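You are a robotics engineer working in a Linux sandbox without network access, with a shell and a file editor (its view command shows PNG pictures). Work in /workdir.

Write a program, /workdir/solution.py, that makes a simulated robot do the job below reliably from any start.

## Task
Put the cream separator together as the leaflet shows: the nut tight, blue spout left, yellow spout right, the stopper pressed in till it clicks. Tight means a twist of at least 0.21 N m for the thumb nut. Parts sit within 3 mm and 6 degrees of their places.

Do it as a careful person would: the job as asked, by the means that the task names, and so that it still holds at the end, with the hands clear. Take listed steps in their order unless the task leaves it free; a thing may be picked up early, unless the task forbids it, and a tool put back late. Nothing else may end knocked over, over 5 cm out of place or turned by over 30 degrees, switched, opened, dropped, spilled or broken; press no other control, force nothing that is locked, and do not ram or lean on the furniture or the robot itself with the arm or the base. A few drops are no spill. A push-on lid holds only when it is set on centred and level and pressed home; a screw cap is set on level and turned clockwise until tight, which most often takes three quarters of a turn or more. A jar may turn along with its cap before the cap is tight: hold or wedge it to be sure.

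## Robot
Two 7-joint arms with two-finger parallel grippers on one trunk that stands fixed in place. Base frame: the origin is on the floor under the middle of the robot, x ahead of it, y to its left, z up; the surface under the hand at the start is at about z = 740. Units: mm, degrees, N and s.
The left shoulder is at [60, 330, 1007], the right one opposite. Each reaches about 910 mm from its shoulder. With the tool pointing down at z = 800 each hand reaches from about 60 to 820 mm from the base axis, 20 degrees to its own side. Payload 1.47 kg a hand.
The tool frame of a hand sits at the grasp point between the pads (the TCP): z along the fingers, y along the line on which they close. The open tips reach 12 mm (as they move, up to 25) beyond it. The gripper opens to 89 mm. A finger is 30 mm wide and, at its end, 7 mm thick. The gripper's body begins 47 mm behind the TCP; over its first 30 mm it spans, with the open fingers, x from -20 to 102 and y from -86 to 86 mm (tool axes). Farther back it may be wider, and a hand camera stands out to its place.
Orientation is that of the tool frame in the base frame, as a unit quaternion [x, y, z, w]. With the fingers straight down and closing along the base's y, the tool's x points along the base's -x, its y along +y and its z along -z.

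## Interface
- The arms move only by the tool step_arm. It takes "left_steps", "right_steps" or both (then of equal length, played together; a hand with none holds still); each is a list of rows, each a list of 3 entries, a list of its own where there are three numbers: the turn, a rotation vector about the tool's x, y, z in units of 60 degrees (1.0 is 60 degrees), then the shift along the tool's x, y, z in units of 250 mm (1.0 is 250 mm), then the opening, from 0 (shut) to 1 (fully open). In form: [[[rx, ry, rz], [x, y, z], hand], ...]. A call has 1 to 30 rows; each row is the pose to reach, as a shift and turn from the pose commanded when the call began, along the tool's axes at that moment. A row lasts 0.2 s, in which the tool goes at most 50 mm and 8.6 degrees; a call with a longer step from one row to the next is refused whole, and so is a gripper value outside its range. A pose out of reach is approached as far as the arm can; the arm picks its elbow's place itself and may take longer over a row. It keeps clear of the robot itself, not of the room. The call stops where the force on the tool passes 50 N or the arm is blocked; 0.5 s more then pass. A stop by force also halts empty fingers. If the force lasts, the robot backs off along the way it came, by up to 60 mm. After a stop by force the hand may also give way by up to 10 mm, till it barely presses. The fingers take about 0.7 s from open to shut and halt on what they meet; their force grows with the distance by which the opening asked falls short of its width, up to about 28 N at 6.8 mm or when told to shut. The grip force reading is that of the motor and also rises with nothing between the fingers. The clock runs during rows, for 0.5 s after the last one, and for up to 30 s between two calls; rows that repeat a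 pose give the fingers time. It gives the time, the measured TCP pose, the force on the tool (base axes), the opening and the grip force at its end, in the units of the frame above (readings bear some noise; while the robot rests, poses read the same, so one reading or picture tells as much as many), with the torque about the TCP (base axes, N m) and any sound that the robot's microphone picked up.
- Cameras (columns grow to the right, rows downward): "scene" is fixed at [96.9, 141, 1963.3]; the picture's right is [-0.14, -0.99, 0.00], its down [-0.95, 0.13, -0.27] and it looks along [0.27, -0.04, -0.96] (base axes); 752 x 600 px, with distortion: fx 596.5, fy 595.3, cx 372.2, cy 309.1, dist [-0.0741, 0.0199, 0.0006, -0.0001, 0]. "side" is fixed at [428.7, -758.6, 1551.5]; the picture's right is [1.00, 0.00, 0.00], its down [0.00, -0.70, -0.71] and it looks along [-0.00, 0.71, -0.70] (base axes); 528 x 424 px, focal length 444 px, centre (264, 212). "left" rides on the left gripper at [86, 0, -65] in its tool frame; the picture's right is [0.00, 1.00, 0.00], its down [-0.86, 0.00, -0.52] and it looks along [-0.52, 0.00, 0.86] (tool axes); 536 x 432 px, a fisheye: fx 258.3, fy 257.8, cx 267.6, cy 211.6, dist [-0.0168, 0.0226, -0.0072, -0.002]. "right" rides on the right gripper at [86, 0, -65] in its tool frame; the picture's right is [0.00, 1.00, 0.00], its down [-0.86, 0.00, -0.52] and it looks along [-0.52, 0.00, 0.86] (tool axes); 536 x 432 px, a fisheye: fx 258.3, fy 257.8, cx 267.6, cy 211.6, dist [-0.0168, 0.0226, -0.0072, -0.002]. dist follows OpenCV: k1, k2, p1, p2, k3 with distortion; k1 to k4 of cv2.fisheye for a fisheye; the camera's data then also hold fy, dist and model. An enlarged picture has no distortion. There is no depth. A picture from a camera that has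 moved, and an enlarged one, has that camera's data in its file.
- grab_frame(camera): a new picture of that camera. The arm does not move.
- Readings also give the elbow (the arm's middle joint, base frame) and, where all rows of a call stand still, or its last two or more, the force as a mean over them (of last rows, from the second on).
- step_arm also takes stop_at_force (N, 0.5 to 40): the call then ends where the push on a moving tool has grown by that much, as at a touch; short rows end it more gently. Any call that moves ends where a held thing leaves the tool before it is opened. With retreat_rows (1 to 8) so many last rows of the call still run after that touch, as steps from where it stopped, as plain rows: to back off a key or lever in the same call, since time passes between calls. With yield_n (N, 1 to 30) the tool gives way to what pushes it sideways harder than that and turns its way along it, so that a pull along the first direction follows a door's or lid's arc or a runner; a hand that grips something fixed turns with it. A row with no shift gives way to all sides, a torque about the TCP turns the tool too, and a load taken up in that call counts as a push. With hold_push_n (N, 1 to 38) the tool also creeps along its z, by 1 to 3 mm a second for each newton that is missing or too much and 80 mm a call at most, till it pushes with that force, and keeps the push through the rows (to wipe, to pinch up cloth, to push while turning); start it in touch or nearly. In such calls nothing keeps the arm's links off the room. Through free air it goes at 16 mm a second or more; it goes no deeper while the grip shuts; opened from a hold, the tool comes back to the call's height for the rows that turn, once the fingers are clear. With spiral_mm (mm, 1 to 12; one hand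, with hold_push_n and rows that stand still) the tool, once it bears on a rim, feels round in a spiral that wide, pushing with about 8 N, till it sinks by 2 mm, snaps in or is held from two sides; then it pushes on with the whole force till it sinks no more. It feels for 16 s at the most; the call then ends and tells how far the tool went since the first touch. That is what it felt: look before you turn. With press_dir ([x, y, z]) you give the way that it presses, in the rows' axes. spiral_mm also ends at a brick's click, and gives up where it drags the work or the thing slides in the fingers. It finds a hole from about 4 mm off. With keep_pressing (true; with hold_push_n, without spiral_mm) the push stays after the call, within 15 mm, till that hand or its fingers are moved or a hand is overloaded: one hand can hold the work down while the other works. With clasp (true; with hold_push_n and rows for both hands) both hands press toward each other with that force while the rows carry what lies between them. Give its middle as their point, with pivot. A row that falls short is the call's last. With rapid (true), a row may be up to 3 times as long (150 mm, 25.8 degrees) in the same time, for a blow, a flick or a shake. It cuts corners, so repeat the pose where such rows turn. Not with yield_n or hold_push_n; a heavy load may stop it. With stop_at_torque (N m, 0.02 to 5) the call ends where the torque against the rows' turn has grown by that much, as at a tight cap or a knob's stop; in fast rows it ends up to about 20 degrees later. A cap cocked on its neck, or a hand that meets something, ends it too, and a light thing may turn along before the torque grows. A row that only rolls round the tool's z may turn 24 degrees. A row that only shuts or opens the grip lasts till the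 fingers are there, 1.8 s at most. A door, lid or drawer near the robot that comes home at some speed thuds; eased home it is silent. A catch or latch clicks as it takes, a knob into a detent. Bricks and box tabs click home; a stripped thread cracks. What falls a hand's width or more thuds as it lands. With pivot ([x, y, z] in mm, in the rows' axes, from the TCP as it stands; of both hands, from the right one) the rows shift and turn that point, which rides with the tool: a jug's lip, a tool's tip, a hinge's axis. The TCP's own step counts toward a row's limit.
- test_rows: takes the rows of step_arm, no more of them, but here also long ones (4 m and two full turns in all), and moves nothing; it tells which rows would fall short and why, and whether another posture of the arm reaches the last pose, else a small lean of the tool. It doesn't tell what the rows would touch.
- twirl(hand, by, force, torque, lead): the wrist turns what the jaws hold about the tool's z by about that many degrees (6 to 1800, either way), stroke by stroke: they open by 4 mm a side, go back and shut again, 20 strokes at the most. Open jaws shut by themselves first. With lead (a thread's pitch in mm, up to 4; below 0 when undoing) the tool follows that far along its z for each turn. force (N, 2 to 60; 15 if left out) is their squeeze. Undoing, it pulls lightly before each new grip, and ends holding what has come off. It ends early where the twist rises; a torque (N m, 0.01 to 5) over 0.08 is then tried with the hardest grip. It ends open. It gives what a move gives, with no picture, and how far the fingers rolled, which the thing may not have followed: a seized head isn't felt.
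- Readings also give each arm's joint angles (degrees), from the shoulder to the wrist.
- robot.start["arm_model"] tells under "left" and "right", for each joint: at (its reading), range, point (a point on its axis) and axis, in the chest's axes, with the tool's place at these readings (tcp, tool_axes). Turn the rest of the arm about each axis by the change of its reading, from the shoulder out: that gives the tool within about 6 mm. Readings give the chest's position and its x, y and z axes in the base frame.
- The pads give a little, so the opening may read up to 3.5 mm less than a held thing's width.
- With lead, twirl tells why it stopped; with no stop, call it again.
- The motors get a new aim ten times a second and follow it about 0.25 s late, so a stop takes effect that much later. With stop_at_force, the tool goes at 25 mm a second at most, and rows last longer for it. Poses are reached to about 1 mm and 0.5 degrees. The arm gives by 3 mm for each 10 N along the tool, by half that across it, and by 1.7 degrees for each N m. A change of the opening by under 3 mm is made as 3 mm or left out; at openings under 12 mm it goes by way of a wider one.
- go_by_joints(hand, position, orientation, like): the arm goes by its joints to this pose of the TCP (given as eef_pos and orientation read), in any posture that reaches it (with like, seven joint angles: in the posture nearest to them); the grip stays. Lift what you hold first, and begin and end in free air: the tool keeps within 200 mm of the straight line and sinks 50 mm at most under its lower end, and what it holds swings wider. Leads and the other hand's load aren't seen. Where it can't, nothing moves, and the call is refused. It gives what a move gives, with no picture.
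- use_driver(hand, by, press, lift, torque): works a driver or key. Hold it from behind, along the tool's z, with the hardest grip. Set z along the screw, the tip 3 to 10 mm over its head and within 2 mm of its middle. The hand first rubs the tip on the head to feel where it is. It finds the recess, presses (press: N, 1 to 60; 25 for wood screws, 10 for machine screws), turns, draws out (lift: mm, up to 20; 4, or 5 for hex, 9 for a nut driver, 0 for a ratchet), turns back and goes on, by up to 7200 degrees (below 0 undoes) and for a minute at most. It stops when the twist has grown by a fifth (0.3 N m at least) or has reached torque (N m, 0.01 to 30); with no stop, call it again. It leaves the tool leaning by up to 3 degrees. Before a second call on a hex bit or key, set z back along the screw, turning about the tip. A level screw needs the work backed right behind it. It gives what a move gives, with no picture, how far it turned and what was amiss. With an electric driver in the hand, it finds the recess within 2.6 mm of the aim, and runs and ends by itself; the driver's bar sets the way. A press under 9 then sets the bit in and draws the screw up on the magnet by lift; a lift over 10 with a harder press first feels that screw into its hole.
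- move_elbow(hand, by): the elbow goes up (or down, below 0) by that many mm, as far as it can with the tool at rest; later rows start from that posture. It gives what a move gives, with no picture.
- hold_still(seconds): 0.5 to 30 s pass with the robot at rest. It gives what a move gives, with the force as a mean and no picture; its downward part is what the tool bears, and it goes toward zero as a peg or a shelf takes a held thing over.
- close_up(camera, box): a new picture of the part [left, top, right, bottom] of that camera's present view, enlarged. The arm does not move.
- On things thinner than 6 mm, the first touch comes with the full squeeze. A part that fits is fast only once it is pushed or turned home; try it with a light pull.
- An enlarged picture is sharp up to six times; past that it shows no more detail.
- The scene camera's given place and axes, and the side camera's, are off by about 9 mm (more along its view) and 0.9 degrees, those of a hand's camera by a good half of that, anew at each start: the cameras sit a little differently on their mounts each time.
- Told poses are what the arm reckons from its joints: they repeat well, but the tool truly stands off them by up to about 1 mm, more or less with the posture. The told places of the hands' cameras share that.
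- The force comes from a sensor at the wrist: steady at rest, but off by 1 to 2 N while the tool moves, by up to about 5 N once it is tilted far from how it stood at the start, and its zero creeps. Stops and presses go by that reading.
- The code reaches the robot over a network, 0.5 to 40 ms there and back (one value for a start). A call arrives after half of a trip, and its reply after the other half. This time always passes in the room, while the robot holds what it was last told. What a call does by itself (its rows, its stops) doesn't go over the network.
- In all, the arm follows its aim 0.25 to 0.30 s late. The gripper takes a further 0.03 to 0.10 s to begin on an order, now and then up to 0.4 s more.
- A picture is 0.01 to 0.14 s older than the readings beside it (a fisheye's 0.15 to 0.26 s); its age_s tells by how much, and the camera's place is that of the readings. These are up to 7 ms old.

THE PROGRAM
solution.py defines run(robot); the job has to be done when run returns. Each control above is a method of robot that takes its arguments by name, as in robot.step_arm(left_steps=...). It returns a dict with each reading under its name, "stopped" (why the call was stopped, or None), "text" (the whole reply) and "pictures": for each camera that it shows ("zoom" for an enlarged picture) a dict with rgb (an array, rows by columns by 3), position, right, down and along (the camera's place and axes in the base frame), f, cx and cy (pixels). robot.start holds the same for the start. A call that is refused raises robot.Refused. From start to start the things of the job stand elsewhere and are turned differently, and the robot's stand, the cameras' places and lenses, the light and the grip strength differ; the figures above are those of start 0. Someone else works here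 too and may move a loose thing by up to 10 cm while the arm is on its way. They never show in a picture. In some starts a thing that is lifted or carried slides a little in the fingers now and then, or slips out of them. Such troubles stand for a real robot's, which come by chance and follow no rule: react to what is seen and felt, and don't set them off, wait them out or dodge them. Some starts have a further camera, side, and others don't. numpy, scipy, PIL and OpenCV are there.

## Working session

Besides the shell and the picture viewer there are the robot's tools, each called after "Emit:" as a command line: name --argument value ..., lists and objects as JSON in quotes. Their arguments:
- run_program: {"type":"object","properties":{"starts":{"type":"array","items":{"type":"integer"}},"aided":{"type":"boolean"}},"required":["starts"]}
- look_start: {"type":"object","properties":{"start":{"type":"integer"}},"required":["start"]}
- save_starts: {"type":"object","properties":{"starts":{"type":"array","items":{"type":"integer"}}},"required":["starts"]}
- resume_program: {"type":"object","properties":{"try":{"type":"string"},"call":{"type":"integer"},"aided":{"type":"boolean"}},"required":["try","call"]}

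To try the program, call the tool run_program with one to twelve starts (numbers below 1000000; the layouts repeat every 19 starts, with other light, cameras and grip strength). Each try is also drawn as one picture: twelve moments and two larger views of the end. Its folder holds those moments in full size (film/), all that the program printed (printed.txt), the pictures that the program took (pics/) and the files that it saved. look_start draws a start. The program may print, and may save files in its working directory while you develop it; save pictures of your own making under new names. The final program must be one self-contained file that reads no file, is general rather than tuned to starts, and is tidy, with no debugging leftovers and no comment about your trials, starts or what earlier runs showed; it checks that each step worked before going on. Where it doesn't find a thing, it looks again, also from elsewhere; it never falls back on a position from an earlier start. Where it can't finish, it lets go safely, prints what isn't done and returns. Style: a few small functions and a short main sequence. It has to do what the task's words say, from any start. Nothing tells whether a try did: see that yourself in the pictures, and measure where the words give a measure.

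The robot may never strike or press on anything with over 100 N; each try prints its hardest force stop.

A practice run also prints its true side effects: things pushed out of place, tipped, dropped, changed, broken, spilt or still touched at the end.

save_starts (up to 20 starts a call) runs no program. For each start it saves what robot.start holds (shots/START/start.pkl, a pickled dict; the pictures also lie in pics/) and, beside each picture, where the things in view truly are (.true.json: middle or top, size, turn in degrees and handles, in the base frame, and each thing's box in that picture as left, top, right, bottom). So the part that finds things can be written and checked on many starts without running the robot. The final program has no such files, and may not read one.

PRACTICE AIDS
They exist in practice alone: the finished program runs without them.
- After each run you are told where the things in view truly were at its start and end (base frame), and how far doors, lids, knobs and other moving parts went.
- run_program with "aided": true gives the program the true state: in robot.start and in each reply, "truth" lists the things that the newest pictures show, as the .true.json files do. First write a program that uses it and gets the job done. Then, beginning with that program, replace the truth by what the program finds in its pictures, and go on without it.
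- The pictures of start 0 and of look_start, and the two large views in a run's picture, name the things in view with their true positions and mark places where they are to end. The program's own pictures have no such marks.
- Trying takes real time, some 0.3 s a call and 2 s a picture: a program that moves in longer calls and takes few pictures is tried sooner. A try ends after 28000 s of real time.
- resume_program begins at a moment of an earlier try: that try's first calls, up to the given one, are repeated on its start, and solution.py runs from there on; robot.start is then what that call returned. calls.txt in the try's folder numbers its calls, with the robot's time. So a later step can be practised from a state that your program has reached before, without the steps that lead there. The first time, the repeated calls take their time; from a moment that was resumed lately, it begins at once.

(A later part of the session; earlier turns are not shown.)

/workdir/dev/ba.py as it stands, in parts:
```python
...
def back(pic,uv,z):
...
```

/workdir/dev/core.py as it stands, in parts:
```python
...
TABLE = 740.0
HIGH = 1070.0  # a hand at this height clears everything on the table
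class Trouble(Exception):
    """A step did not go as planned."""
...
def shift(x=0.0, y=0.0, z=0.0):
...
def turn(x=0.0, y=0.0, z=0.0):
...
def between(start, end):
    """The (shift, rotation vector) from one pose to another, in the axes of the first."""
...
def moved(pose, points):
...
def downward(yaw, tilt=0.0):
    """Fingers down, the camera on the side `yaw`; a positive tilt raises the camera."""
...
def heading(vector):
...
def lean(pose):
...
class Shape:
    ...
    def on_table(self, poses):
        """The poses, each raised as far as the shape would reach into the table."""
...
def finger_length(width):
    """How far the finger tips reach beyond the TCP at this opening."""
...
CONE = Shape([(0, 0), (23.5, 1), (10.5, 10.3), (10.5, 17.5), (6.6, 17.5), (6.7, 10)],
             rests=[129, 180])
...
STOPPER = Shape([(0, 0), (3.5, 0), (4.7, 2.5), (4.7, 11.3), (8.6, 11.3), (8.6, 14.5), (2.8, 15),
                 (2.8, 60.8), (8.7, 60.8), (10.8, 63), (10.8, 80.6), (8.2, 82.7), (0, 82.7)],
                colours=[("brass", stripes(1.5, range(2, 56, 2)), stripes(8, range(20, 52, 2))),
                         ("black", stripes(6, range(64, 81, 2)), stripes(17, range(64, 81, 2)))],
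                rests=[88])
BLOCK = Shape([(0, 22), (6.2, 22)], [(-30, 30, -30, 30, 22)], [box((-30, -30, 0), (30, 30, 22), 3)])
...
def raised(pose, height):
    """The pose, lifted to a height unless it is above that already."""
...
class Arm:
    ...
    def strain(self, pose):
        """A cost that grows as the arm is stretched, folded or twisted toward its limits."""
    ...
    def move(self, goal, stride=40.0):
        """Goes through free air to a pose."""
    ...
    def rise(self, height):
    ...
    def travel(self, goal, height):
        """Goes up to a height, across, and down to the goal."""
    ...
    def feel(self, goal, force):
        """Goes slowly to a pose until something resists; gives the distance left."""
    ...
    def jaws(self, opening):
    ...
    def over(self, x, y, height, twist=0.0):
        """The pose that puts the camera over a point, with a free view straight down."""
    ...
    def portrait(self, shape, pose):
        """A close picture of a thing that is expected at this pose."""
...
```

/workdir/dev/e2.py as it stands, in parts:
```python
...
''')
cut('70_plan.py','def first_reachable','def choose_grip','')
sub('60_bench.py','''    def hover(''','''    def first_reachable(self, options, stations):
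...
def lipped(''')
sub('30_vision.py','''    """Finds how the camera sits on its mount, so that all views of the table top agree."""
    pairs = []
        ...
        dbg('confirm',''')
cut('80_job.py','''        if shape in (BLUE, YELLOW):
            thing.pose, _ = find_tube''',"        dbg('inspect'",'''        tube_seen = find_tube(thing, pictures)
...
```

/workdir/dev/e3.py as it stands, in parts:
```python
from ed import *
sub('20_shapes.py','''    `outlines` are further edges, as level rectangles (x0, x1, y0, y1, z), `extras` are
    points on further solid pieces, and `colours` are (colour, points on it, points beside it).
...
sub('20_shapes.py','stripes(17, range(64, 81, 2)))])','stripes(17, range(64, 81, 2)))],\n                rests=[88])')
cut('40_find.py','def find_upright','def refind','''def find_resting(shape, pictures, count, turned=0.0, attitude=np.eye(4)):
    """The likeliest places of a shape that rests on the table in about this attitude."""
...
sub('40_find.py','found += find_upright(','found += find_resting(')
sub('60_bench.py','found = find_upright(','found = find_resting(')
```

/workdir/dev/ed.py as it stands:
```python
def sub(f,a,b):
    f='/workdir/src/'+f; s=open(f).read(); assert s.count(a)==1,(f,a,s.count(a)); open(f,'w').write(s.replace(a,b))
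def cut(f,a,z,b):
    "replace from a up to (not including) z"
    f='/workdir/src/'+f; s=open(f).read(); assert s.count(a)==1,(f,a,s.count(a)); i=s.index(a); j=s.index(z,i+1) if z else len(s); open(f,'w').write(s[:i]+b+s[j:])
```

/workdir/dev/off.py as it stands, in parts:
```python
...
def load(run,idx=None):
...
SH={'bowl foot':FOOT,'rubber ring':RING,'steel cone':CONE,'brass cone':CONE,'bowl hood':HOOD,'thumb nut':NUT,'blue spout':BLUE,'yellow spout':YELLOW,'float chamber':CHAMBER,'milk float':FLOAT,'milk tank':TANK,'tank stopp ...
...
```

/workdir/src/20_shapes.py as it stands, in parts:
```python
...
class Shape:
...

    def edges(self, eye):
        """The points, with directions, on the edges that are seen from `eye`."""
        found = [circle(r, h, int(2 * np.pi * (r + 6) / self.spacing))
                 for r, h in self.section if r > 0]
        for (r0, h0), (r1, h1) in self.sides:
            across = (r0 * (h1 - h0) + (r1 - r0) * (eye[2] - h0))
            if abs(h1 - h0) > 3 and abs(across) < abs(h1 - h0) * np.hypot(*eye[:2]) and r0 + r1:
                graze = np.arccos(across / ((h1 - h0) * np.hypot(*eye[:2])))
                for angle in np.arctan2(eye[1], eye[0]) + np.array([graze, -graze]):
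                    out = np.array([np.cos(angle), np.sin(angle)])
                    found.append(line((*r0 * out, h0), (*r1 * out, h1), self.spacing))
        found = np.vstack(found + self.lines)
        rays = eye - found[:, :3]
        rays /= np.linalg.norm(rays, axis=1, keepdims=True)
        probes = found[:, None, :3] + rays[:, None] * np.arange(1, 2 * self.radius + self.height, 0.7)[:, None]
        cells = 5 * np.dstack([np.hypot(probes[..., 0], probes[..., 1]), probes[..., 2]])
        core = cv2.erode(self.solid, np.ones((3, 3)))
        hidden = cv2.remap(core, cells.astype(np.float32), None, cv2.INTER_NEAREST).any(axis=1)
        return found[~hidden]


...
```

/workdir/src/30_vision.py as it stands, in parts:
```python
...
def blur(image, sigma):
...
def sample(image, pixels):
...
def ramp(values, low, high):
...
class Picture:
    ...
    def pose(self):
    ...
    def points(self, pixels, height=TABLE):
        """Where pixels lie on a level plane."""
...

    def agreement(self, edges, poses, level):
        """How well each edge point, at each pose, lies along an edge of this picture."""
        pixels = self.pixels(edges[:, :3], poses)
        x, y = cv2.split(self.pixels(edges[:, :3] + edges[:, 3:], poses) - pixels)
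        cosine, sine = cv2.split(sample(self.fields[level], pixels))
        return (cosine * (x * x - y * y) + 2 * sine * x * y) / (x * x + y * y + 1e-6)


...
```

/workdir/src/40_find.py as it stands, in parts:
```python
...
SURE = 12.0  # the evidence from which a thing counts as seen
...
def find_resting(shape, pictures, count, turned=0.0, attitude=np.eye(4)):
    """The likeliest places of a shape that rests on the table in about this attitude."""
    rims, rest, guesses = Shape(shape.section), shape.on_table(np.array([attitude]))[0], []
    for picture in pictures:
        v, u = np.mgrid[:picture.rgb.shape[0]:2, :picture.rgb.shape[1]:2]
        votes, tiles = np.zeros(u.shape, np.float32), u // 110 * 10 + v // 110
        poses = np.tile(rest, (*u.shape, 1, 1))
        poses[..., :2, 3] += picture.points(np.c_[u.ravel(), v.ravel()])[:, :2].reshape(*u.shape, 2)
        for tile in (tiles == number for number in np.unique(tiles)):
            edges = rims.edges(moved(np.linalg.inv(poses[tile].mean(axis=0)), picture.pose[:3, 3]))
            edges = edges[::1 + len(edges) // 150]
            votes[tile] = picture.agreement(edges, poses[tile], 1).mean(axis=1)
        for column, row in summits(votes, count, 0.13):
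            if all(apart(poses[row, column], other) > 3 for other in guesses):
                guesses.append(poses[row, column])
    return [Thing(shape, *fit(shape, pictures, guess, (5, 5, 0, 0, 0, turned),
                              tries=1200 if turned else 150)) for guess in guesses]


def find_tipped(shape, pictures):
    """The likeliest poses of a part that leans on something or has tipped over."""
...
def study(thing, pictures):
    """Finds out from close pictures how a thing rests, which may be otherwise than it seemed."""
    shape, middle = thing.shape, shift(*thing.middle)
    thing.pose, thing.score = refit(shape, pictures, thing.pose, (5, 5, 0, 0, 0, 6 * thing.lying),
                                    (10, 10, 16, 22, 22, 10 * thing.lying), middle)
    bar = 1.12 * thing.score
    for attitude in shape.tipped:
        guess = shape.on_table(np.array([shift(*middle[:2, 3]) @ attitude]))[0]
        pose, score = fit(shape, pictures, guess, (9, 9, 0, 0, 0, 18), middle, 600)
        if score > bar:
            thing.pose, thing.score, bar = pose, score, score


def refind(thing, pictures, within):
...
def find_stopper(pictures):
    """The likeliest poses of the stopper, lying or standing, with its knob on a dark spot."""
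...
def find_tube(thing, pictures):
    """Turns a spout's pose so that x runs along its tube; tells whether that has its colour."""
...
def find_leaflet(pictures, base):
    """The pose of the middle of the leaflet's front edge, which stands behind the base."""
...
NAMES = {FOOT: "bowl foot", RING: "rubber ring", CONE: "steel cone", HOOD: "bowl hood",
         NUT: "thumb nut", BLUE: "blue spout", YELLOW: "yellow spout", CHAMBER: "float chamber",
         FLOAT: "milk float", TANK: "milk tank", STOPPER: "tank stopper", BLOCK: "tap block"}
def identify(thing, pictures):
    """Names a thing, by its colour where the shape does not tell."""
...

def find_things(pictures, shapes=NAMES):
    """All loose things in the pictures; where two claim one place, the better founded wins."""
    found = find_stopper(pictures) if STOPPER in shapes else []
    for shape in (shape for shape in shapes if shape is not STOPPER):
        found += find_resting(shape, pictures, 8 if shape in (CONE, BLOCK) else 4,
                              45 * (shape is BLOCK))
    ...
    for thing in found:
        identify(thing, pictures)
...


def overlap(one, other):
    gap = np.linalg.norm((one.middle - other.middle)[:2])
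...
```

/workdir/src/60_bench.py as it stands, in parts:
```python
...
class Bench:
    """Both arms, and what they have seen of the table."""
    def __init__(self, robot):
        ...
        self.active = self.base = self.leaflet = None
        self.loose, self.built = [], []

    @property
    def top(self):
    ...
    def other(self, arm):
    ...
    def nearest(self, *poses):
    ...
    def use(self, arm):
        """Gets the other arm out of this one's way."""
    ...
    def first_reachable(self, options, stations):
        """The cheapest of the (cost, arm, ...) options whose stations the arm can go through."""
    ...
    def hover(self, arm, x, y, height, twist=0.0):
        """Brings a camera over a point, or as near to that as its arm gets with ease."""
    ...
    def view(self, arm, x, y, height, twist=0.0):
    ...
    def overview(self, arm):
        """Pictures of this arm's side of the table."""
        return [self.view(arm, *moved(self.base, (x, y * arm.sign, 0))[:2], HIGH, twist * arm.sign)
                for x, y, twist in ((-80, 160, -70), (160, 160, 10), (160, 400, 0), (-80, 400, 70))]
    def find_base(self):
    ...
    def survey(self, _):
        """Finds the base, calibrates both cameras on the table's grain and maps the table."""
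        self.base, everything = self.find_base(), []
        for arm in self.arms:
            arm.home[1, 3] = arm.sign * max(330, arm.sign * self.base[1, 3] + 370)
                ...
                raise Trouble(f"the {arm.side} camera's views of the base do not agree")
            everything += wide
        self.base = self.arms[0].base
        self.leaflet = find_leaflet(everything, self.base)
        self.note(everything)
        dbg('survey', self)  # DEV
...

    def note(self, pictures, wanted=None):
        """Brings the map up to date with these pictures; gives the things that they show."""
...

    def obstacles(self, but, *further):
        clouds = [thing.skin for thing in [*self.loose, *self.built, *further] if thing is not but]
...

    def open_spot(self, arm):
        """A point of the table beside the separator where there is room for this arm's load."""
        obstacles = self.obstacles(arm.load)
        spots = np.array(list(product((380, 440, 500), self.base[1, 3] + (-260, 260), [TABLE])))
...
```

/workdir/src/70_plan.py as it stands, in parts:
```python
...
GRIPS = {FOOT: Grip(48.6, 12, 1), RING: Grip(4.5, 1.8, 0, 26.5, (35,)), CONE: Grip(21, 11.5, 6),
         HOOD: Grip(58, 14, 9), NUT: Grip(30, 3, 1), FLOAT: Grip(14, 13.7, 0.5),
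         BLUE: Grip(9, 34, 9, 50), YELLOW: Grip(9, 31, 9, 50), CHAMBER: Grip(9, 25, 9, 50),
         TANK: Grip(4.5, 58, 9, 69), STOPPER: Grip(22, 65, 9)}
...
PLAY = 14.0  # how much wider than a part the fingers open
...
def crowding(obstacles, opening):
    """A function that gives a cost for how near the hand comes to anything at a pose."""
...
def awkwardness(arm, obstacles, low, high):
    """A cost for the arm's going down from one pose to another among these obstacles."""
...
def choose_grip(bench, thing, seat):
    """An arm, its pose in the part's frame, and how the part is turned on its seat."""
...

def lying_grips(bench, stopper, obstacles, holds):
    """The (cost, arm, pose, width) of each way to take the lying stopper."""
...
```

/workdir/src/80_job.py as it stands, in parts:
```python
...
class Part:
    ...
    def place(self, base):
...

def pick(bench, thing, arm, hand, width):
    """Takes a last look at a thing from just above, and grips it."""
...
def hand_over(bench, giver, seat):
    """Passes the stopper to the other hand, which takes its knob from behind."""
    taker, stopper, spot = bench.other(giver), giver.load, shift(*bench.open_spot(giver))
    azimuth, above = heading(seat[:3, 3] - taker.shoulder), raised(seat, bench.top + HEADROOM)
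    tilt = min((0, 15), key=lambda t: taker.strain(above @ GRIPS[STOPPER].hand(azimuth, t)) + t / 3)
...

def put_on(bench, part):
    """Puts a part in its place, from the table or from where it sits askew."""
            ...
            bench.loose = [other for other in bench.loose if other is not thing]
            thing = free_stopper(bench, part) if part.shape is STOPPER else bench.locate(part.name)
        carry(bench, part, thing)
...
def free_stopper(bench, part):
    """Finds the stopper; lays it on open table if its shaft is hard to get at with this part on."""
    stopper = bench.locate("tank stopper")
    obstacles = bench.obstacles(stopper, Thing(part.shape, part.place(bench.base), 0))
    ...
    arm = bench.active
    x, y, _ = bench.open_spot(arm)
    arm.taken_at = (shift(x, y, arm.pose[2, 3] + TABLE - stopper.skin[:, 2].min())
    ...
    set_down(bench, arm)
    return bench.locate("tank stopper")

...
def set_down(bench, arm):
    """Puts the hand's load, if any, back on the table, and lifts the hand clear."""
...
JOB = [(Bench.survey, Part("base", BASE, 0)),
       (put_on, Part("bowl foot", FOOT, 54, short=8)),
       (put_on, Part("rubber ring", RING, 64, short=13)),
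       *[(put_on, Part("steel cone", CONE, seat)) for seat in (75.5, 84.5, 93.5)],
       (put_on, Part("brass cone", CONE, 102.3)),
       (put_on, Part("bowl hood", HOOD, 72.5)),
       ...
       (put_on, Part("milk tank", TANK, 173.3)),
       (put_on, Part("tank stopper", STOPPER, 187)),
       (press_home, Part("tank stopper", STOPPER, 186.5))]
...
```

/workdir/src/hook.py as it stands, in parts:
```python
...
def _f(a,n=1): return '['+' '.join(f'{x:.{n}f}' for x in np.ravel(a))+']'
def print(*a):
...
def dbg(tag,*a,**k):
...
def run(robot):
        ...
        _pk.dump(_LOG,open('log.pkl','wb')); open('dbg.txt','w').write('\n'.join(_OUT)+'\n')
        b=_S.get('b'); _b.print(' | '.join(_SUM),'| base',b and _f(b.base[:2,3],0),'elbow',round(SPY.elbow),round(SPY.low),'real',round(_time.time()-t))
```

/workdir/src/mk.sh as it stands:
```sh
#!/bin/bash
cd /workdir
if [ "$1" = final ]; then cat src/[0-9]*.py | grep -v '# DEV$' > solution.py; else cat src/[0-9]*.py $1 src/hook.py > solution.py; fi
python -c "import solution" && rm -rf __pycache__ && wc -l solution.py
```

View /workdir/dev/a.png

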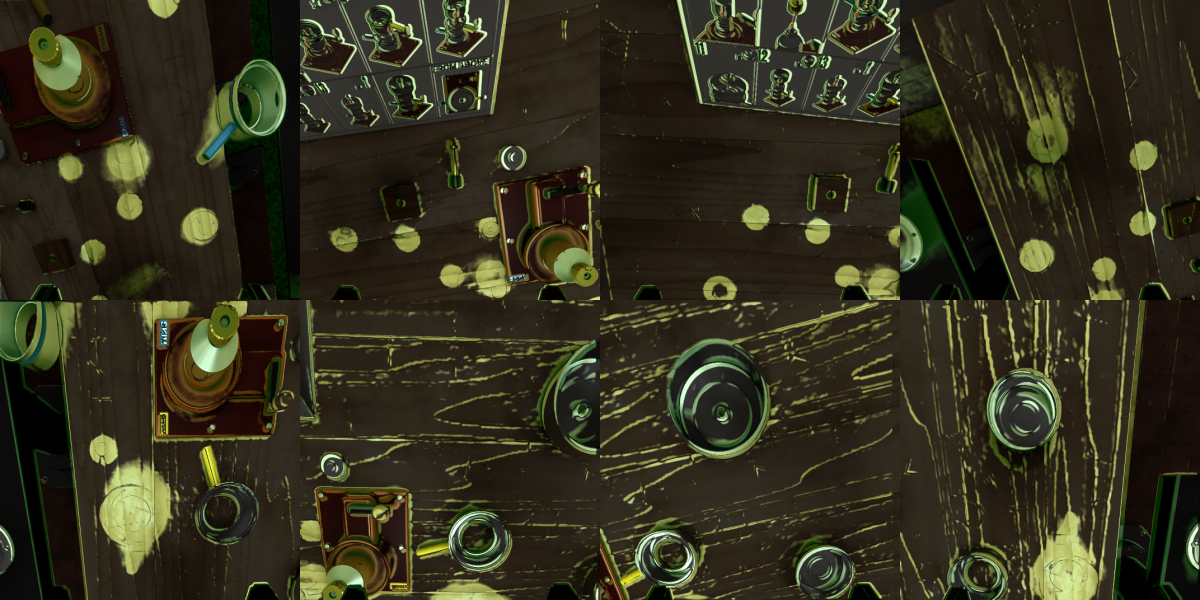

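```bash
cd /workdir/dev; cat > e4.py <<'E'
from ed import *
sub('30_vision.py','''    def agreement(self''','''    def keep_changes(self, earlier):
        """Wipes out the edges of whatever looks the same in an earlier picture from this place."""
        v, u = np.indices(self.rgb.shape[:2])
        pixels = earlier.pixels(self.points(np.c_[u.ravel(), v.ravel()])).reshape(*u.shape, 2)
        change = np.log((blur(self.rgb, 1.5) + 20.0) / (sample(blur(earlier.rgb, 1.5), pixels) + 20.0))
        new = ramp(np.abs(change - np.median(change, axis=(0, 1))).max(axis=2), 0.08, 0.2)
        new = cv2.dilate(cv2.erode(new, np.ones((5, 5))), np.ones((17, 17)))
        self.fields = [field * new[..., None] for field in self.fields]

    def agreement(self''')
sub('60_bench.py','''        self.loose, self.built = [], []
''','''        self.loose, self.built = [], []
        self.centre, self.first_views = None, []  # of the overviews
''')
sub('60_bench.py','*moved(self.base, (x, y * arm.sign, 0))[:2], HIGH','*self.centre + (x, y * arm.sign), HIGH')
sub('60_bench.py','''        self.base, everything = self.find_base(), []
''','''        self.base = self.find_base()
        self.centre, self.first_views = self.base[:2, 3], []
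''')
sub('60_bench.py','everything += wide','self.first_views += wide')
sub('60_bench.py','find_leaflet(everything','find_leaflet(self.first_views')
sub('60_bench.py','self.note(everything)','self.note(self.first_views)')
cut('60_bench.py','    def note(','    def obstacles','''    def enter(self, things):
        """Puts things on the map, in place of whatever was thought to be there."""
        self.loose = things + [old for old in self.loose if not any(overlap(old, new) for new in things)]

    def note(self, pictures, wanted=None):
        """Brings the map up to date with these pictures; gives the wanted things in them."""
        used = [thing.shape for thing in self.built]
        shapes = [shape for shape in NAMES if used.count(shape) < (4 if shape is CONE else 1)]
        seen = list(filter(self.on_free_table, find_things(pictures, shapes)))
        self.enter(seen)
        return [thing for thing in seen if thing.name == wanted]

    def finds(self, part):
        """What looks like a part: where it was last seen, then anywhere, then in any attitude."""
        known, wide = [thing for thing in self.loose if thing.name == part.name], []
        if known:
            last = max(known, key=lambda thing: thing.evidence)
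            self.loose.remove(last)
            arm = self.nearest(last.pose, self.base)
            for dx, dy, twist in ((0, 0, 0), (60, -80, -50), (-60, 80, 50)):
                picture = self.view(arm, *last.middle[:2] + (dx, dy), self.clear + 15, twist)
                yield from self.note([picture], part.name)
        for arm in self.arms:
            wide += self.overview(arm)
            yield from self.note(wide[-4:], part.name)
        for picture, earlier in zip(wide, self.first_views):
            picture.keep_changes(earlier)
        yield from distinct(filter(self.on_free_table, find_tipped(part.shape, wide)))[:3]

    def confirm(self, thing):
        """Looks at a find from two sides, which shows how it rests and whether it is real."""
        arm, middle = self.nearest(thing.pose, self.base), shift(*thing.middle)
        sides = moved(middle @ turn(z=heading((middle - self.base)[:2, 3])), [(0, -80, 0), (0, 80, 0)])
        before = thing.pose  # DEV
        study(thing, [self.hover(arm, x, y, self.clear + 15).portrait(thing.shape, thing.pose)
                      for x, y, _ in sides])
        dbg('confirm', thing, before, middle)  # DEV
        return thing.evidence > SURE - 2

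    def locate(self, part):
        for thing in self.finds(part):
            if self.confirm(thing):
                thing.name = part.name
                self.enter([thing])
                return thing
            self.loose = [other for other in self.loose if other is not thing]
        raise Trouble("it is nowhere to be seen")

''')
sub('40_find.py','''pose, score, score
''','''pose, score, score
    find_tube(thing, pictures)
''')
cut('40_find.py','def find_things','def overlap','''def find_things(pictures, shapes):
    """All loose things of these shapes in the pictures."""
    found = find_stopper(pictures) if STOPPER in shapes else []
    for shape in (shape for shape in shapes if shape is not STOPPER):
        found += find_resting(shape, pictures, 8 if shape in (CONE, BLOCK) else 4,
                              45 * (shape is BLOCK))
    for thing in found:
        if thing.evidence > SURE:
            identify(thing, pictures)
    return distinct(found)


def distinct(found):
    """The well-founded finds, the best first; where two claim one place, the better one wins."""
    things = []
    for thing in sorted(found, key=lambda thing: -thing.evidence):
        if thing.evidence > SURE and not any(overlap(thing, other) for other in things):
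            things.append(thing)
    return things


''')
sub('70_plan.py','''def lying_grips(''','''def pinch(point, yaw, tilt, width):
    """The pose for taking a point just over the table between the finger tips."""
    angle = np.radians(tilt)
    lowest = TABLE + 1.5 + 15 * abs(np.sin(angle)) + 6 * np.cos(angle)
    return raised(shift(*point), lowest) @ downward(yaw, tilt) @ shift(z=6 - finger_length(width))


def choose_turn(bench, thing):
    """An arm, and its poses before and after giving a tipped part a quarter turn back."""
    shape, obstacles, options = thing.shape, bench.obstacles(thing), []
    width, (radii, heights) = 2 * shape.radius, shape.section.T
    waist = moved(thing.pose, (0, 0, heights[radii > shape.radius - 0.5].mean()))
    crowded = crowding(obstacles, width + PLAY)
    yaws = range(0, 360, 30) if lean(thing.pose) > 165 else [heading(thing.pose[:3, 2])]
    for arm, yaw, (about, before, after), twist in product(
            bench.arms, yaws, ((0, -30, 60), (180, 60, -30)), (-60, 60)):
        spot = bench.open_spot(arm, thing)
        hands = (pinch(waist, yaw + about, before, width),
                 pinch(spot, heading(spot - arm.shoulder) + twist, after, width))
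        options.append((sum(crowded(hand) + awkwardness(arm, obstacles, hand, raised(hand, bench.clear))
                            for hand in hands) + before / 10, arm, *hands))
    return bench.first_reachable(options, lambda take, put: [
        raised(hand, height) for hand in (take, put) for height in (bench.clear, 0, bench.clear)])


def lying_grips(''')
sub('60_bench.py','''    def open_spot(self, arm):
        """A point of the table beside the separator where there is room for this arm's load."""
        obstacles = self.obstacles(arm.load)''','''    def open_spot(self, arm, thing):
        """A point of the table beside the separator where this arm has room for a thing."""
        obstacles = self.obstacles(thing)''')
sub('80_job.py','''    taker, stopper, spot = bench.other(giver), giver.load, shift(*bench.open_spot(giver))
''','''    taker, stopper = bench.other(giver), giver.load
    spot = shift(*bench.open_spot(giver, stopper))
''')
sub('80_job.py','bench.open_spot(arm)','bench.open_spot(arm, stopper)')
sub('80_job.py','''    stopper = bench.locate("tank stopper")''','''    stopper = bench.locate(TANK_STOPPER)''')
sub('80_job.py','''return bench.locate("tank stopper")''','''return bench.locate(TANK_STOPPER)''')
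sub('80_job.py','''(put_on, Part("tank stopper", STOPPER, 187))''','''(put_on, TANK_STOPPER)''')
sub('80_job.py','''def pick(''','''TANK_STOPPER = Part("tank stopper", STOPPER, 187)


def pick(''')
sub('80_job.py','free_stopper(bench, part) if part.shape is STOPPER else bench.locate(part.name)','(free_stopper if part.shape is STOPPER else stand_up)(bench, part)')
sub('80_job.py','''def put_on(''','''def turn_back(bench, thing):
    """Sets a small part that has tipped over down on open table, a quarter turn further up."""
    arm, take, put = choose_turn(bench, thing)
    dbg('turn', arm.side, *[x for p in (take, put) for x in (p[:3, 3], round(arm.twist(p)), round(lean(p)))])  # DEV
    pick(bench, thing, arm, np.linalg.inv(thing.pose) @ take, 2 * thing.shape.radius)
    arm.taken_at = thing.shape.on_table(np.array([put @ np.linalg.inv(arm.grasp)]))[0] @ arm.grasp
    set_down(bench, arm)


def nudge_back(bench, thing):
    """Pushes the rim of a pan that lies on its side until it settles on its underside."""
    arm, yaw = bench.use(bench.nearest(thing.pose)), heading(thing.pose[:3, 2])
    rim = (shift(*moved(thing.pose, (0, 0, thing.shape.height))) @ turn(z=yaw)
           @ shift(z=thing.shape.radius + 12))
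    hand = min((downward(90), downward(-90)), key=lambda hand: arm.strain(rim @ hand))
    arm.opening = 0
    arm.travel(rim @ shift(20) @ hand, bench.clear)
    arm.feel(rim @ shift(-55) @ hand, 8)
    dbg('nudge', arm.side, between(rim @ hand, arm.pose))  # DEV
    arm.rise(bench.clear)


def stand_up(bench, part):
    """Finds a part, and gets it onto its underside if it has tipped over."""
    for _ in range(4):
        thing = bench.locate(part)
        if not thing.lying:
            return thing
        (nudge_back if GRIPS[part.shape].wall else turn_back)(bench, thing)
    raise Trouble("it does not stand up")


def put_on(''')
sub('hook.py',"b and _f(b.base","b and b.base is not None and _f(b.base")
E
python e4.py; cat > tip.py <<'E'

# ---- dev harness: tips parts over, then recovers them
def run(robot):
    bench = Bench(robot); bench.survey(0); rnd=np.random.default_rng(int(bench.arms[0].lens['rgb'].sum()))
    parts={p.name:p for a,p in JOB if a is put_on}
    for name in ['steel cone','milk float','thumb nut',rnd.choice(['brass cone','bowl foot']),'bowl hood',rnd.choice(['blue spout','yellow spout']),rnd.choice(['float chamber','milk tank'])]:
        part=parts[name]; dbg('step', part, bench, 'tip')
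        try:
            thing = next(t for t in bench.loose if t.name==part.name)
            arm, hand, spin = choose_grip(bench, thing, part.place(bench.base))
            pick(bench, thing, arm, hand, GRIPS[part.shape].width)
            spot=bench.open_spot(arm,thing); rel=np.degrees(np.arcsin(hand[2,0])); pan=GRIPS[part.shape].wall>0
            opts=[(0,arm,shift(*spot+(0,0,part.shape.radius+8 if pan else 62))@downward(heading(spot-arm.shoulder)+tw,min(100,rel+(84 if pan else 100)))) for tw in rnd.permutation([-120,-90,-60,60,90,120])]
            obs=bench.obstacles(thing); cr=crowding(obs,30); opts=[(cr(o[2])+awkwardness(arm,obs,o[2],o[2])+rnd.uniform(0,20),*o[1:]) for o in opts]
            _,goal=bench.first_reachable(opts,lambda p:[raised(arm.pose,950),raised(p,950),p])
            arm.travel(shift(z=15)@goal,950); arm.feel(goal,5); arm.jaws(min(89,arm.width+25)); arm.move(arm.pose@shift(z=-35),15); arm.rise(950); robot.hold_still(seconds=2)
            arm.opening=89; bench.view(arm,*spot[:2],HIGH)
            dbg('TIPPED',*[(t['centre'],t['tilt']) for t in robot.truth if t['name']==name])
            t=stand_up(bench,part)
            dbg('END',*[(t['centre'],t['tilt']) for t in robot.truth if t['name']==name])
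        except (Trouble,StopIteration) as e:
            print('       '+str(e)); arm=bench.active
            with suppress(Trouble): set_down(bench,arm)
E
cd ..; src/mk.sh dev/tip.py
```

```text
1416 solution.py
```

Emit:
run_program --starts '[38,47,37,53]' --aided true

```text
start 38: the program ran to its end; ended at 55 s after 46 calls; force stops 0; side effects: none; picture: runs/020_start38/film.png
truly, at the start (base frame, mm): bowl foot middle [315.0, 180.0, 755.0], turned -111.0 degrees; rubber ring middle [369.0, 333.0, 744.0], turned 68.0 degrees; steel cone middle [432.0, 590.0, 749.0], turned -4.0 degrees; steel cone middle [719.0, 162.0, 749.0], turned -12.0 degrees; steel cone middle [404.0, 440.0, 749.0], turned 84.0 degrees; brass cone middle [468.0, 362.0, 749.0], turned 35.0 degrees; bowl hood middle [256.0, 294.0, 768.0], turned 64.0 degrees; blue spout middle [334.0, -36.0, 765.0], turned 105.0 degrees; yellow spout middle [488.0, -131.0, 764.0], turned -90.0 degrees; float chamber middle [405.0, -345.0, 761.0], turned 105.0 degrees; milk float middle [272.0, 439.0, 751.0], turned 55.0 degrees; milk tank middle [651.0, -259.0, 777.0], turned 70.0 degrees; thumb nut middle [420.0, 211.0, 747.0], turned 137.0 degrees; tank stopper middle [684.0, 109.0, 750.0], turned -57.0 degrees; tap block middle [570.0, 360.0, 751.0], turned -90.0 degrees
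truly, at the end (base frame, mm): bowl foot middle [315.0, 180.0, 755.0], turned -111.0 degrees; rubber ring middle [369.0, 333.0, 744.0], turned 68.0 degrees; steel cone middle [432.0, 590.0, 749.0], turned -4.0 degrees; steel cone middle [719.0, 162.0, 749.0], turned -12.0 degrees; steel cone middle [404.0, 440.0, 749.0], turned 84.0 degrees; brass cone middle [468.0, 362.0, 749.0], turned 35.0 degrees; bowl hood middle [256.0, 294.0, 768.0], turned 64.0 degrees; blue spout middle [334.0, -36.0, 765.0], turned 105.0 degrees; yellow spout middle [488.0, -131.0, 764.0], turned -90.0 degrees; float chamber middle [405.0, -345.0, 761.0], turned 105.0 degrees; milk float middle [272.0, 439.0, 751.0], turned 55.0 degrees; milk tank middle [651.0, -259.0, 777.0], turned 70.0 degrees; thumb nut middle [420.0, 211.0, 747.0], turned 137.0 degrees; tank stopper middle [684.0, 109.0, 750.0], turned -57.0 degrees; tap block middle [570.0, 360.0, 751.0], turned -90.0 degrees
CRASH y(0); rnd=np.random.default_rng(int(bench.arms[0].lens['rgb'].sum()))
                          ~~~~~~~~~~~~^^^
  File "solution.py", line 856, in survey
    raise Trouble(f"the {arm.side} camera's views of the base do not agree")
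<run_path>.Trouble: the left camera's views of the base do not agree
 | base None elbow 312 1237 real 43

start 47: the program ran to its end; ended at 54 s after 46 calls; force stops 0; side effects: none; picture: runs/020_start47/film.png
truly, at the start (base frame, mm): bowl foot middle [542.0, 166.0, 755.0], turned -29.0 degrees; rubber ring middle [405.0, 365.0, 744.0], turned -76.0 degrees; steel cone middle [750.0, 59.0, 749.0], turned 164.0 degrees; steel cone middle [430.0, 534.0, 749.0], turned -68.0 degrees; steel cone middle [445.0, 264.0, 749.0], turned 166.0 degrees; brass cone middle [644.0, 201.0, 749.0], turned -175.0 degrees; bowl hood middle [497.0, 376.0, 768.0], turned 171.0 degrees; blue spout middle [425.0, -49.0, 765.0], turned 95.0 degrees; yellow spout middle [655.0, -121.0, 764.0], turned -174.0 degrees; float chamber middle [412.0, -458.0, 761.0], turned 72.0 degrees; milk float middle [464.0, 454.0, 751.0], turned 150.0 degrees; milk tank middle [592.0, -428.0, 777.0], turned -70.0 degrees; thumb nut middle [631.0, 380.0, 747.0], turned -156.0 degrees; tank stopper middle [706.0, 233.0, 750.0], turned 71.0 degrees
truly, at the end (base frame, mm): bowl foot middle [542.0, 166.0, 755.0], turned -29.0 degrees; rubber ring middle [405.0, 365.0, 744.0], turned -76.0 degrees; steel cone middle [750.0, 59.0, 749.0], turned 164.0 degrees; steel cone middle [430.0, 534.0, 749.0], turned -68.0 degrees; steel cone middle [445.0, 264.0, 749.0], turned 166.0 degrees; brass cone middle [644.0, 201.0, 749.0], turned -175.0 degrees; bowl hood middle [497.0, 376.0, 768.0], turned 171.0 degrees; blue spout middle [425.0, -49.0, 765.0], turned 95.0 degrees; yellow spout middle [655.0, -121.0, 764.0], turned -174.0 degrees; float chamber middle [412.0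, -458.0, 761.0], turned 72.0 degrees; milk float middle [464.0, 454.0, 751.0], turned 150.0 degrees; milk tank middle [592.0, -428.0, 777.0], turned -70.0 degrees; thumb nut middle [631.0, 380.0, 747.0], turned -156.0 degrees; tank stopper middle [706.0, 233.0, 750.0], turned 71.0 degrees; tap block middle [670.0, 310.0, 751.0], turned -90.0 degrees; separator leaflet middle [890.0, 334.0, 873.0], turned -100.0 degrees
CRASH y(0); rnd=np.random.default_rng(int(bench.arms[0].lens['rgb'].sum()))
                          ~~~~~~~~~~~~^^^
  File "solution.py", line 856, in survey
    raise Trouble(f"the {arm.side} camera's views of the base do not agree")
<run_path>.Trouble: the left camera's views of the base do not agree
 | base None elbow 353 1208 real 45

start 37: the program ran to its end; ended at 50 s after 46 calls; force stops 0; side effects: none; picture: runs/020_start37/film.png
truly, at the start (base frame, mm): bowl foot middle [428.0, 88.0, 755.0], turned 156.0 degrees; rubber ring middle [403.0, 223.0, 744.0], turned 47.0 degrees; steel cone middle [711.0, 67.0, 749.0], turned -163.0 degrees; steel cone middle [695.0, 396.0, 749.0], turned 13.0 degrees; steel cone middle [452.0, 444.0, 749.0], turned 50.0 degrees; brass cone middle [517.0, 361.0, 749.0], turned 178.0 degrees; bowl hood middle [552.0, 474.0, 768.0], turned -115.0 degrees; blue spout middle [429.0, -240.0, 765.0], turned -94.0 degrees; yellow spout middle [715.0, -217.0, 764.0], turned 71.0 degrees; float chamber middle [412.0, -422.0, 761.0], turned -100.0 degrees; milk float middle [514.0, 222.0, 751.0], turned -48.0 degrees; milk tank middle [594.0, -455.0, 777.0], turned -147.0 degrees; thumb nut middle [555.0, 145.0, 747.0], turned 85.0 degrees; tank stopper middle [717.0, 178.0, 750.0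], turned 79.0 degrees; tap block middle [670.0, 260.0, 751.0], turned -90.0 degrees
truly, at the end (base frame, mm): bowl foot middle [428.0, 88.0, 755.0], turned 156.0 degrees; rubber ring middle [403.0, 223.0, 744.0], turned 47.0 degrees; steel cone middle [711.0, 67.0, 749.0], turned -163.0 degrees; steel cone middle [695.0, 396.0, 749.0], turned 13.0 degrees; steel cone middle [452.0, 444.0, 749.0], turned 50.0 degrees; brass cone middle [517.0, 361.0, 749.0], turned 178.0 degrees; bowl hood middle [552.0, 474.0, 768.0], turned -115.0 degrees; blue spout middle [429.0, -240.0, 765.0], turned -94.0 degrees; yellow spout middle [715.0, -217.0, 764.0], turned 71.0 degrees; float chamber middle [412.0, -422.0, 761.0], turned -100.0 degrees; milk float middle [514.0, 222.0, 751.0], turned -48.0 degrees; milk tank middle [594.0, -455.0, 777.0], turned -147.0 degrees; thumb nut middle [555.0, 145.0, 747.0], turned 85.0 degrees; tank stopper middle [717.0, 178.0, 750.0], turned 79.0 degrees; tap block middle [670.0, 260.0, 751.0], turned -90.0 degrees; separator leaflet middle [908.0, 223.0, 873.0], turned -82.0 degrees
CRASH y(0); rnd=np.random.default_rng(int(bench.arms[0].lens['rgb'].sum()))
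                          ~~~~~~~~~~~~^^^
  File "solution.py", line 856, in survey
    raise Trouble(f"the {arm.side} camera's views of the base do not agree")
<run_path>.Trouble: the left camera's views of the base do not agree
 | base None elbow 432 1213 real 40

start 53: the program ran to its end; ended at 65 s after 63 calls; force stops 0; side effects: none; picture: runs/020_start53/film.png
truly, at the start (base frame, mm): bowl foot middle [280.0, 7.0, 755.0], turned -129.0 degrees; rubber ring middle [325.0, -158.0, 744.0], turned -58.0 degrees; steel cone middle [385.0, 34.0, 749.0], turned 66.0 degrees; steel cone middle [378.0, 368.0, 749.0], turned 9.0 degrees; steel cone middle [289.0, 193.0, 749.0], turned 55.0 degrees; brass cone middle [634.0, -75.0, 749.0], turned -85.0 degrees; bowl hood middle [371.0, 182.0, 768.0], turned 96.0 degrees; blue spout middle [306.0, -317.0, 765.0], turned -93.0 degrees; yellow spout middle [574.0, -226.0, 764.0], turned -169.0 degrees; float chamber middle [397.0, -556.0, 761.0], turned -73.0 degrees; milk float middle [496.0, 329.0, 751.0], turned -39.0 degrees; milk tank middle [666.0, -500.0, 777.0], turned -91.0 degrees; thumb nut middle [439.0, 197.0, 747.0], turned 110.0 degrees; tank stopper middle [584.0, 31.0, 750.0], turned 43.0 degrees; tap block middle [570.0, 160.0, 751.0], turned -90.0 degrees
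truly, at the end (base frame, mm): bowl foot middle [280.0, 7.0, 755.0], turned -129.0 degrees; rubber ring middle [325.0, -158.0, 744.0], turned -58.0 degrees; steel cone middle [385.0, 34.0, 749.0], turned 66.0 degrees; steel cone middle [378.0, 368.0, 749.0], turned 9.0 degrees; steel cone middle [289.0, 193.0, 749.0], turned 55.0 degrees; brass cone middle [634.0, -75.0, 749.0], turned -85.0 degrees; bowl hood middle [371.0, 182.0, 768.0], turned 96.0 degrees; blue spout middle [306.0, -317.0, 765.0], turned -93.0 degrees; yellow spout middle [574.0, -226.0, 764.0], turned -169.0 degrees; float chamber middle [397.0, -556.0, 761.0], turned -73.0 degrees; milk float middle [496.0, 329.0, 751.0], turned -39.0 degrees; milk tank middle [666.0, -500.0, 777.0], turned -91.0 degrees; thumb nut middle [439.0, 197.0, 747.0], turned 110.0 degrees; tank stopper middle [584.0, 31.0, 750.0], turned 43.0 degrees; tap block middle [570.0, 160.0, 751.0], turned -90.0 degrees
CRASH y(0); rnd=np.random.default_rng(int(bench.arms[0].lens['rgb'].sum()))
                          ~~~~~~~~~~~~^^^
  File "solution.py", line 856, in survey
    raise Trouble(f"the {arm.side} camera's views of the base do not agree")
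<run_path>.Trouble: the left camera's views of the base do not agree
 | base None elbow 413 1185 real 55
```

```bash
cd /workdir/dev; python - <<'E'
from ed import *
sub('20_shapes.py','''    def edges(self, eye)''','''    def resting(self, pose):
        """The pose, moved up or down until the shape rests on the table."""
        return self.on_table(np.array([shift(z=TABLE - pose[2, 3]) @ pose]))[0]

    def edges(self, eye)''')
sub('40_find.py','shape.on_table(np.array([attitude]))[0]','shape.resting(attitude)')
sub('40_find.py','shape.on_table(np.array([shift(*middle[:2, 3]) @ attitude]))[0]','shape.resting(middle @ attitude)')
sub('80_job.py','thing.shape.on_table(np.array([put @ np.linalg.inv(arm.grasp)]))[0]','thing.shape.resting(put @ np.linalg.inv(arm.grasp))')
E
cd ..; src/mk.sh dev/tip.py
```

```text
1420 solution.py
```

Emit:
run_program --starts '[38,37]' --aided true

```text
start 38: the program ran to its end; ended at 671 s after 353 calls; force stops 0; side effects: none; picture: runs/021_start38/film.png
truly, at the start (base frame, mm): bowl foot middle [315.0, 180.0, 755.0], turned -111.0 degrees; rubber ring middle [369.0, 333.0, 744.0], turned 68.0 degrees; steel cone middle [432.0, 590.0, 749.0], turned -4.0 degrees; steel cone middle [719.0, 162.0, 749.0], turned -12.0 degrees; steel cone middle [404.0, 440.0, 749.0], turned 84.0 degrees; brass cone middle [468.0, 362.0, 749.0], turned 35.0 degrees; bowl hood middle [256.0, 294.0, 768.0], turned 64.0 degrees; blue spout middle [334.0, -36.0, 765.0], turned 105.0 degrees; yellow spout middle [488.0, -131.0, 764.0], turned -90.0 degrees; float chamber middle [405.0, -345.0, 761.0], turned 105.0 degrees; milk float middle [272.0, 439.0, 751.0], turned 55.0 degrees; milk tank middle [651.0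, -259.0, 777.0], turned 70.0 degrees; thumb nut middle [420.0, 211.0, 747.0], turned 137.0 degrees; tank stopper middle [684.0, 109.0, 750.0], turned -57.0 degrees; tap block middle [570.0, 360.0, 751.0], turned -90.0 degrees
truly, at the end (base frame, mm): bowl foot middle [315.0, 180.0, 755.0], turned -111.0 degrees; rubber ring middle [369.0, 333.0, 744.0], turned 68.0 degrees; steel cone middle [432.0, 590.0, 749.0], turned -4.0 degrees; steel cone middle [720.0, 162.0, 749.0], turned -12.0 degrees; steel cone middle [404.0, 440.0, 749.0], turned 84.0 degrees; brass cone middle [467.0, 362.0, 749.0], turned 35.0 degrees; bowl hood middle [256.0, 293.0, 768.0], turned 64.0 degrees; blue spout middle [422.0, -107.0, 782.0], turned 131.0 degrees; yellow spout middle [508.0, -134.0, 764.0], turned -99.0 degrees; float chamber middle [321.0, -79.0, 761.0], turned -126.0 degrees; milk float middle [272.0, 439.0, 751.0], turned 55.0 degrees; milk tank middle [651.0, -259.0, 777.0], turned 70.0 degrees; thumb nut middle [420.0, 211.0, 747.0], turned 137.0 degrees; tank stopper middle [684.0, 109.0, 750.0], turned -56.0 degrees
no hand can get there | no hand can get there | no hand can get there | no hand can get there | no hand can get there | base [430 100] elbow 620 907 real 896

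start 37: the program ran to its end; ended at 1025 s after 501 calls; force stops 0; side effects: none; picture: runs/021_start37/film.png
truly, at the start (base frame, mm): bowl foot middle [428.0, 88.0, 755.0], turned 156.0 degrees; rubber ring middle [403.0, 223.0, 744.0], turned 47.0 degrees; steel cone middle [711.0, 67.0, 749.0], turned -163.0 degrees; steel cone middle [695.0, 396.0, 749.0], turned 13.0 degrees; steel cone middle [452.0, 444.0, 749.0], turned 50.0 degrees; brass cone middle [517.0, 361.0, 749.0], turned 178.0 degrees; bowl hood middle [552.0, 474.0, 768.0], turned -115.0 degrees; blue spout middle [429.0, -240.0, 765.0], turned -94.0 degrees; yellow spout middle [715.0, -217.0, 764.0], turned 71.0 degrees; float chamber middle [412.0, -422.0, 761.0], turned -100.0 degrees; milk float middle [514.0, 222.0, 751.0], turned -48.0 degrees; milk tank middle [594.0, -455.0, 777.0], turned -147.0 degrees; thumb nut middle [555.0, 145.0, 747.0], turned 85.0 degrees; tank stopper middle [717.0, 178.0, 750.0], turned 79.0 degrees; tap block middle [670.0, 260.0, 751.0], turned -90.0 degrees
truly, at the end (base frame, mm): bowl foot middle [428.0, 88.0, 755.0], turned 156.0 degrees; rubber ring middle [403.0, 223.0, 744.0], turned 47.0 degrees; steel cone middle [711.0, 67.0, 749.0], turned -163.0 degrees; steel cone middle [695.0, 396.0, 749.0], turned 13.0 degrees; steel cone middle [452.0, 444.0, 749.0], turned 50.0 degrees; brass cone middle [517.0, 361.0, 749.0], turned 178.0 degrees; bowl hood middle [552.0, 474.0, 768.0], turned -115.0 degrees; blue spout middle [477.0, -351.0, 765.0], turned -172.0 degrees; yellow spout middle [715.0, -217.0, 764.0], turned 71.0 degrees; float chamber middle [455.0, -287.0, 787.0], turned -171.0 degrees; milk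 float middle [514.0, 222.0, 751.0], turned -48.0 degrees; milk tank middle [596.0, -457.0, 777.0], turned -147.0 degrees; thumb nut middle [555.0, 145.0, 747.0], turned 86.0 degrees; tank stopper middle [717.0, 178.0, 750.0], turned 79.0 degrees; tap block middle [670.0, 260.0, 751.0], turned -90.0 degrees
no hand can get there | no hand can get there | no hand can get there | no hand can get there | no hand can get there | it does not stand up | base [530 -0] elbow 525 1030 real 1514
```

```bash
cd /workdir; grep -hv 'fingers \[\|^survey\| plan' runs/021*/dbg.txt | sed 's/-0\.0\b/0/g; s/\.0\b//g' | cut -c1-150 | uniq -w 12 | head -120
```

```text
== tip steel cone call 83 t 92 cpu 65
 hover p17 ev31 d[-0.4 0.2 0 0 0 0] err[0.2 0.7 -0.2] lean0/0
!!        no hand can get there (call 92, pic 17)
== tip milk float call 98 t 147 cpu 66
 hover p18 ev21 d[-0.3 0.2 0 0 0 0] err[-0.1 0.1 -0.1] lean0/0
!!        no hand can get there (call 105, pic 18)
== tip thumb nut call 111 t 166 cpu 66
 hover p19 ev15 d[0 0.3 0 0 0 0] err[0.4 0.3 0.5] lean0/0
!!        no hand can get there (call 118, pic 19)
== tip bowl foot call 124 t 185 cpu 67
 hover p20 ev41 d[-0.2 0.4 0 0 0 0] err[0.6 0.4 0] lean0/0
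!!        no hand can get there (call 132, pic 20)
== tip bowl hood call 138 t 208 cpu 69
 hover p21 ev38 d[-0.7 0.4 0 0 0 0] err[0.2 1 0] lean0/0
!!        no hand can get there (call 146, pic 21)
== tip blue spout call 152 t 230 cpu 69
 hover p22 ev44 d[0.2 -0.1 0 0 0 0] err[0.2 0.2 0.5] lean0/0
 TIPPED ([444, -366, 791], 84)
 confirm p36 ev46 d[0.1 0.4 1 -2.8 1.9 0.3] err[16.1 26.1 -30] lean84/84
 nudge right [0.9 55 -0.5 0 0.3 0.2]
 confirm p40 ev48 d[3.1 -2.5 12.8 -8.3 13.6 2] err[-0.3 0.1 0.2] lean16/16
 END ([473, -386, 787], 16)
== tip float chamber call 248 t 426 cpu 239
 hover p41 ev32 d[-0.1 0.1 0 0 0 0] err[0.2 0.1 0] lean0/0
 TIPPED ([432, -253, 792], 83)
 confirm p55 ev40 d[-0.1 0.2 0 0 0 0.3] err[0.1 0.2 0] lean83/83
 nudge right [-0.3 55.2 -0.6 0.1 0 0.1]
 confirm p68 ev14 d[7.5 2.7 4.5 17.1 -3 0.8] err[14.4 131.8 9.5] lean80/39
 nudge right [-0.3 -54.4 0.1 -0.1 0.2 0]
 confirm p81 ev14 d[8.1 -1.9 0.4 -13.4 -3.3 -3.8] err[14.9 127.2 5.4] lean80/39
 nudge right [-0.4 -54.3 -0.1 -0.2 -0.1 0.1]
 confirm p94 ev14 d[4.9 1.8 6.1 7.6 -2.5 2.6] err[14.8 132.7 11.1] lean81/39
 nudge right [0.3 -55.6 0.1 0 -0.2 -0.1]
!!        it does not stand up (call 500, pic 94)
== tip steel cone call 83 t 100 cpu 64
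 hover p17 ev33 d[0.1 0.3 0 0 0 0] err[0 -0.2 -0.2] lean0/0
!!        no hand can get there (call 94, pic 17)
== tip milk float call 100 t 157 cpu 65
 hover p18 ev20 d[0.7 0.5 0 0 0 0] err[-0.2 -0.1 -0.1] lean0/0
  test: left hand would fall short: row 4, 5 (row 4: the arm would meet the other arm; short by 28 mm and 5 degrees; another posture of the arm reache
!!        no hand can get there (call 109, pic 18)
== tip thumb nut call 115 t 178 cpu 66
 hover p19 ev19 d[0.4 -0.3 0 0 0 0] err[-0.1 0.2 0.5] lean0/0
!!        no hand can get there (call 122, pic 19)
== tip brass cone call 128 t 200 cpu 67
 hover p20 ev34 d[0.3 0.1 0 0 0 0] err[-0.7 -0.3 -0.2] lean0/0
!!        no hand can get there (call 135, pic 20)
== tip bowl hood call 141 t 221 cpu 68
 hover p21 ev40 d[0.6 -0.3 0 0 0 0] err[0.3 -0.7 0] lean0/0
!!        no hand can get there (call 150, pic 21)
== tip blue spout call 156 t 245 cpu 69
 hover p22 ev48 d[0 0.1 0 0 0 0] err[-0.4 0.9 0.5] lean0/0
  test: left hand would fall short: row 4, 5 (row 4: the arm would meet the other arm; short by 13 mm and 17 degrees; another posture of the arm reach
 TIPPED ([424, -94, 780], 84)
 confirm p36 ev52 d[0 0 0 64.3 -6.9 -6.9] err[-0.7 -1 -1.6] lean84/84
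 nudge right [-0.1 55.4 0.1 -0.2 0.1 -0.2]
 confirm p41 ev24 d[-1.2 1.7 0 0 0 13] err[59.6 2.5 -16.5] lean0/45
 END ([421, -107, 782], 45)
== tip float chamber call 258 t 470 cpu 273
 hover p42 ev43 d[-0.5 -1.7 0 0 0 0] err[-0.8 0.1 0] lean0/0
 TIPPED ([324, -131, 792], 83)
 confirm p56 ev50 d[0.3 -0.2 -0.2 -0.5 -0.7 0.3] err[-0.5 0.4 -0.2] lean83/83
 nudge right [-0.6 -55.7 -0.1 0.2 0 0.2]
 confirm p59 ev37 d[0.1 0.1 0 0 0 0] err[-0.3 0.7 0] lean0/0
 END ([321, -79, 761], 0)
```

```bash
cd /workdir/dev; python - <<'E'
from off import *
import re
R={}
for f in glob.glob('/workdir/runs/01[79]*/dbg.txt'):
    for l in open(f):
        m=re.match(r'== (\w+) (.*) call',l)
        if m: name='tank stopper' if m[1]=='free_stopper' else m[2]
        m=re.match(r' (confirm|hover|held|inspect) p\d+ ev(\d+) .*err\[(.*?)\]',l)
        if m and np.abs(np.array(m[3].split(),float)).max()<8: R.setdefault(name,{}).setdefault(m[1],[]).append(int(m[2]))
for n,d in R.items(): print(n,round(SH[n].length**.5),' | '.join(f"{k} {sorted(v)[:3]} {np.median(v):.0f}" for k,v in d.items()))
E
```

```text
bowl foot 30 confirm [20, 34, 35] 42 | hover [36, 36, 38] 44 | held [28, 31, 31] 35 | inspect [29, 32, 32] 36
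rubber ring 26 confirm [32, 32, 32] 37 | hover [25, 26, 27] 29 | held [14, 16, 16] 24 | inspect [25, 25, 26] 28
steel cone 19 confirm [17, 18, 21] 28 | hover [25, 26, 26] 32 | held [14, 16, 18] 20 | inspect [15, 16, 17] 22
brass cone 19 confirm [20, 21, 23] 28 | hover [24, 26, 26] 31 | held [18, 18, 19] 21 | inspect [17, 19, 19] 21
bowl hood 25 confirm [24, 30, 31] 36 | hover [20, 35, 36] 40 | held [29, 31, 31] 35 | inspect [25, 29, 30] 34
thumb nut 18 confirm [11, 11, 11] 16 | hover [9, 11, 14] 16 | held [12, 14, 14] 17 | inspect [12, 14, 15] 17
blue spout 61 confirm [23, 30, 37] 50 | hover [23, 37, 40] 50 | held [33, 34, 34] 43 | inspect [35, 37, 38] 46
yellow spout 61 confirm [29, 31, 32] 44 | hover [35, 35, 36] 45 | held [30, 30, 31] 42 | inspect [38, 40, 42] 48
float chamber 59 confirm [32, 32, 32] 40 | hover [17, 29, 32] 40 | held [24, 25, 25] 37 | inspect [35, 38, 41] 50
milk float 18 confirm [14, 16, 16] 19 | hover [17, 18, 18] 20 | held [12, 13, 13] 15 | inspect [14, 14, 14] 15
tank stopper 22 confirm [17, 20, 21] 23 | hover [17, 17, 18] 25 | held [4, 6, 6] 18 | inspect [26, 27, 28] 29
milk tank 54 confirm [57, 60, 63] 76 | hover [47, 48, 51] 61 | held [41, 41, 42] 54 | inspect [63, 66, 67] 84
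```

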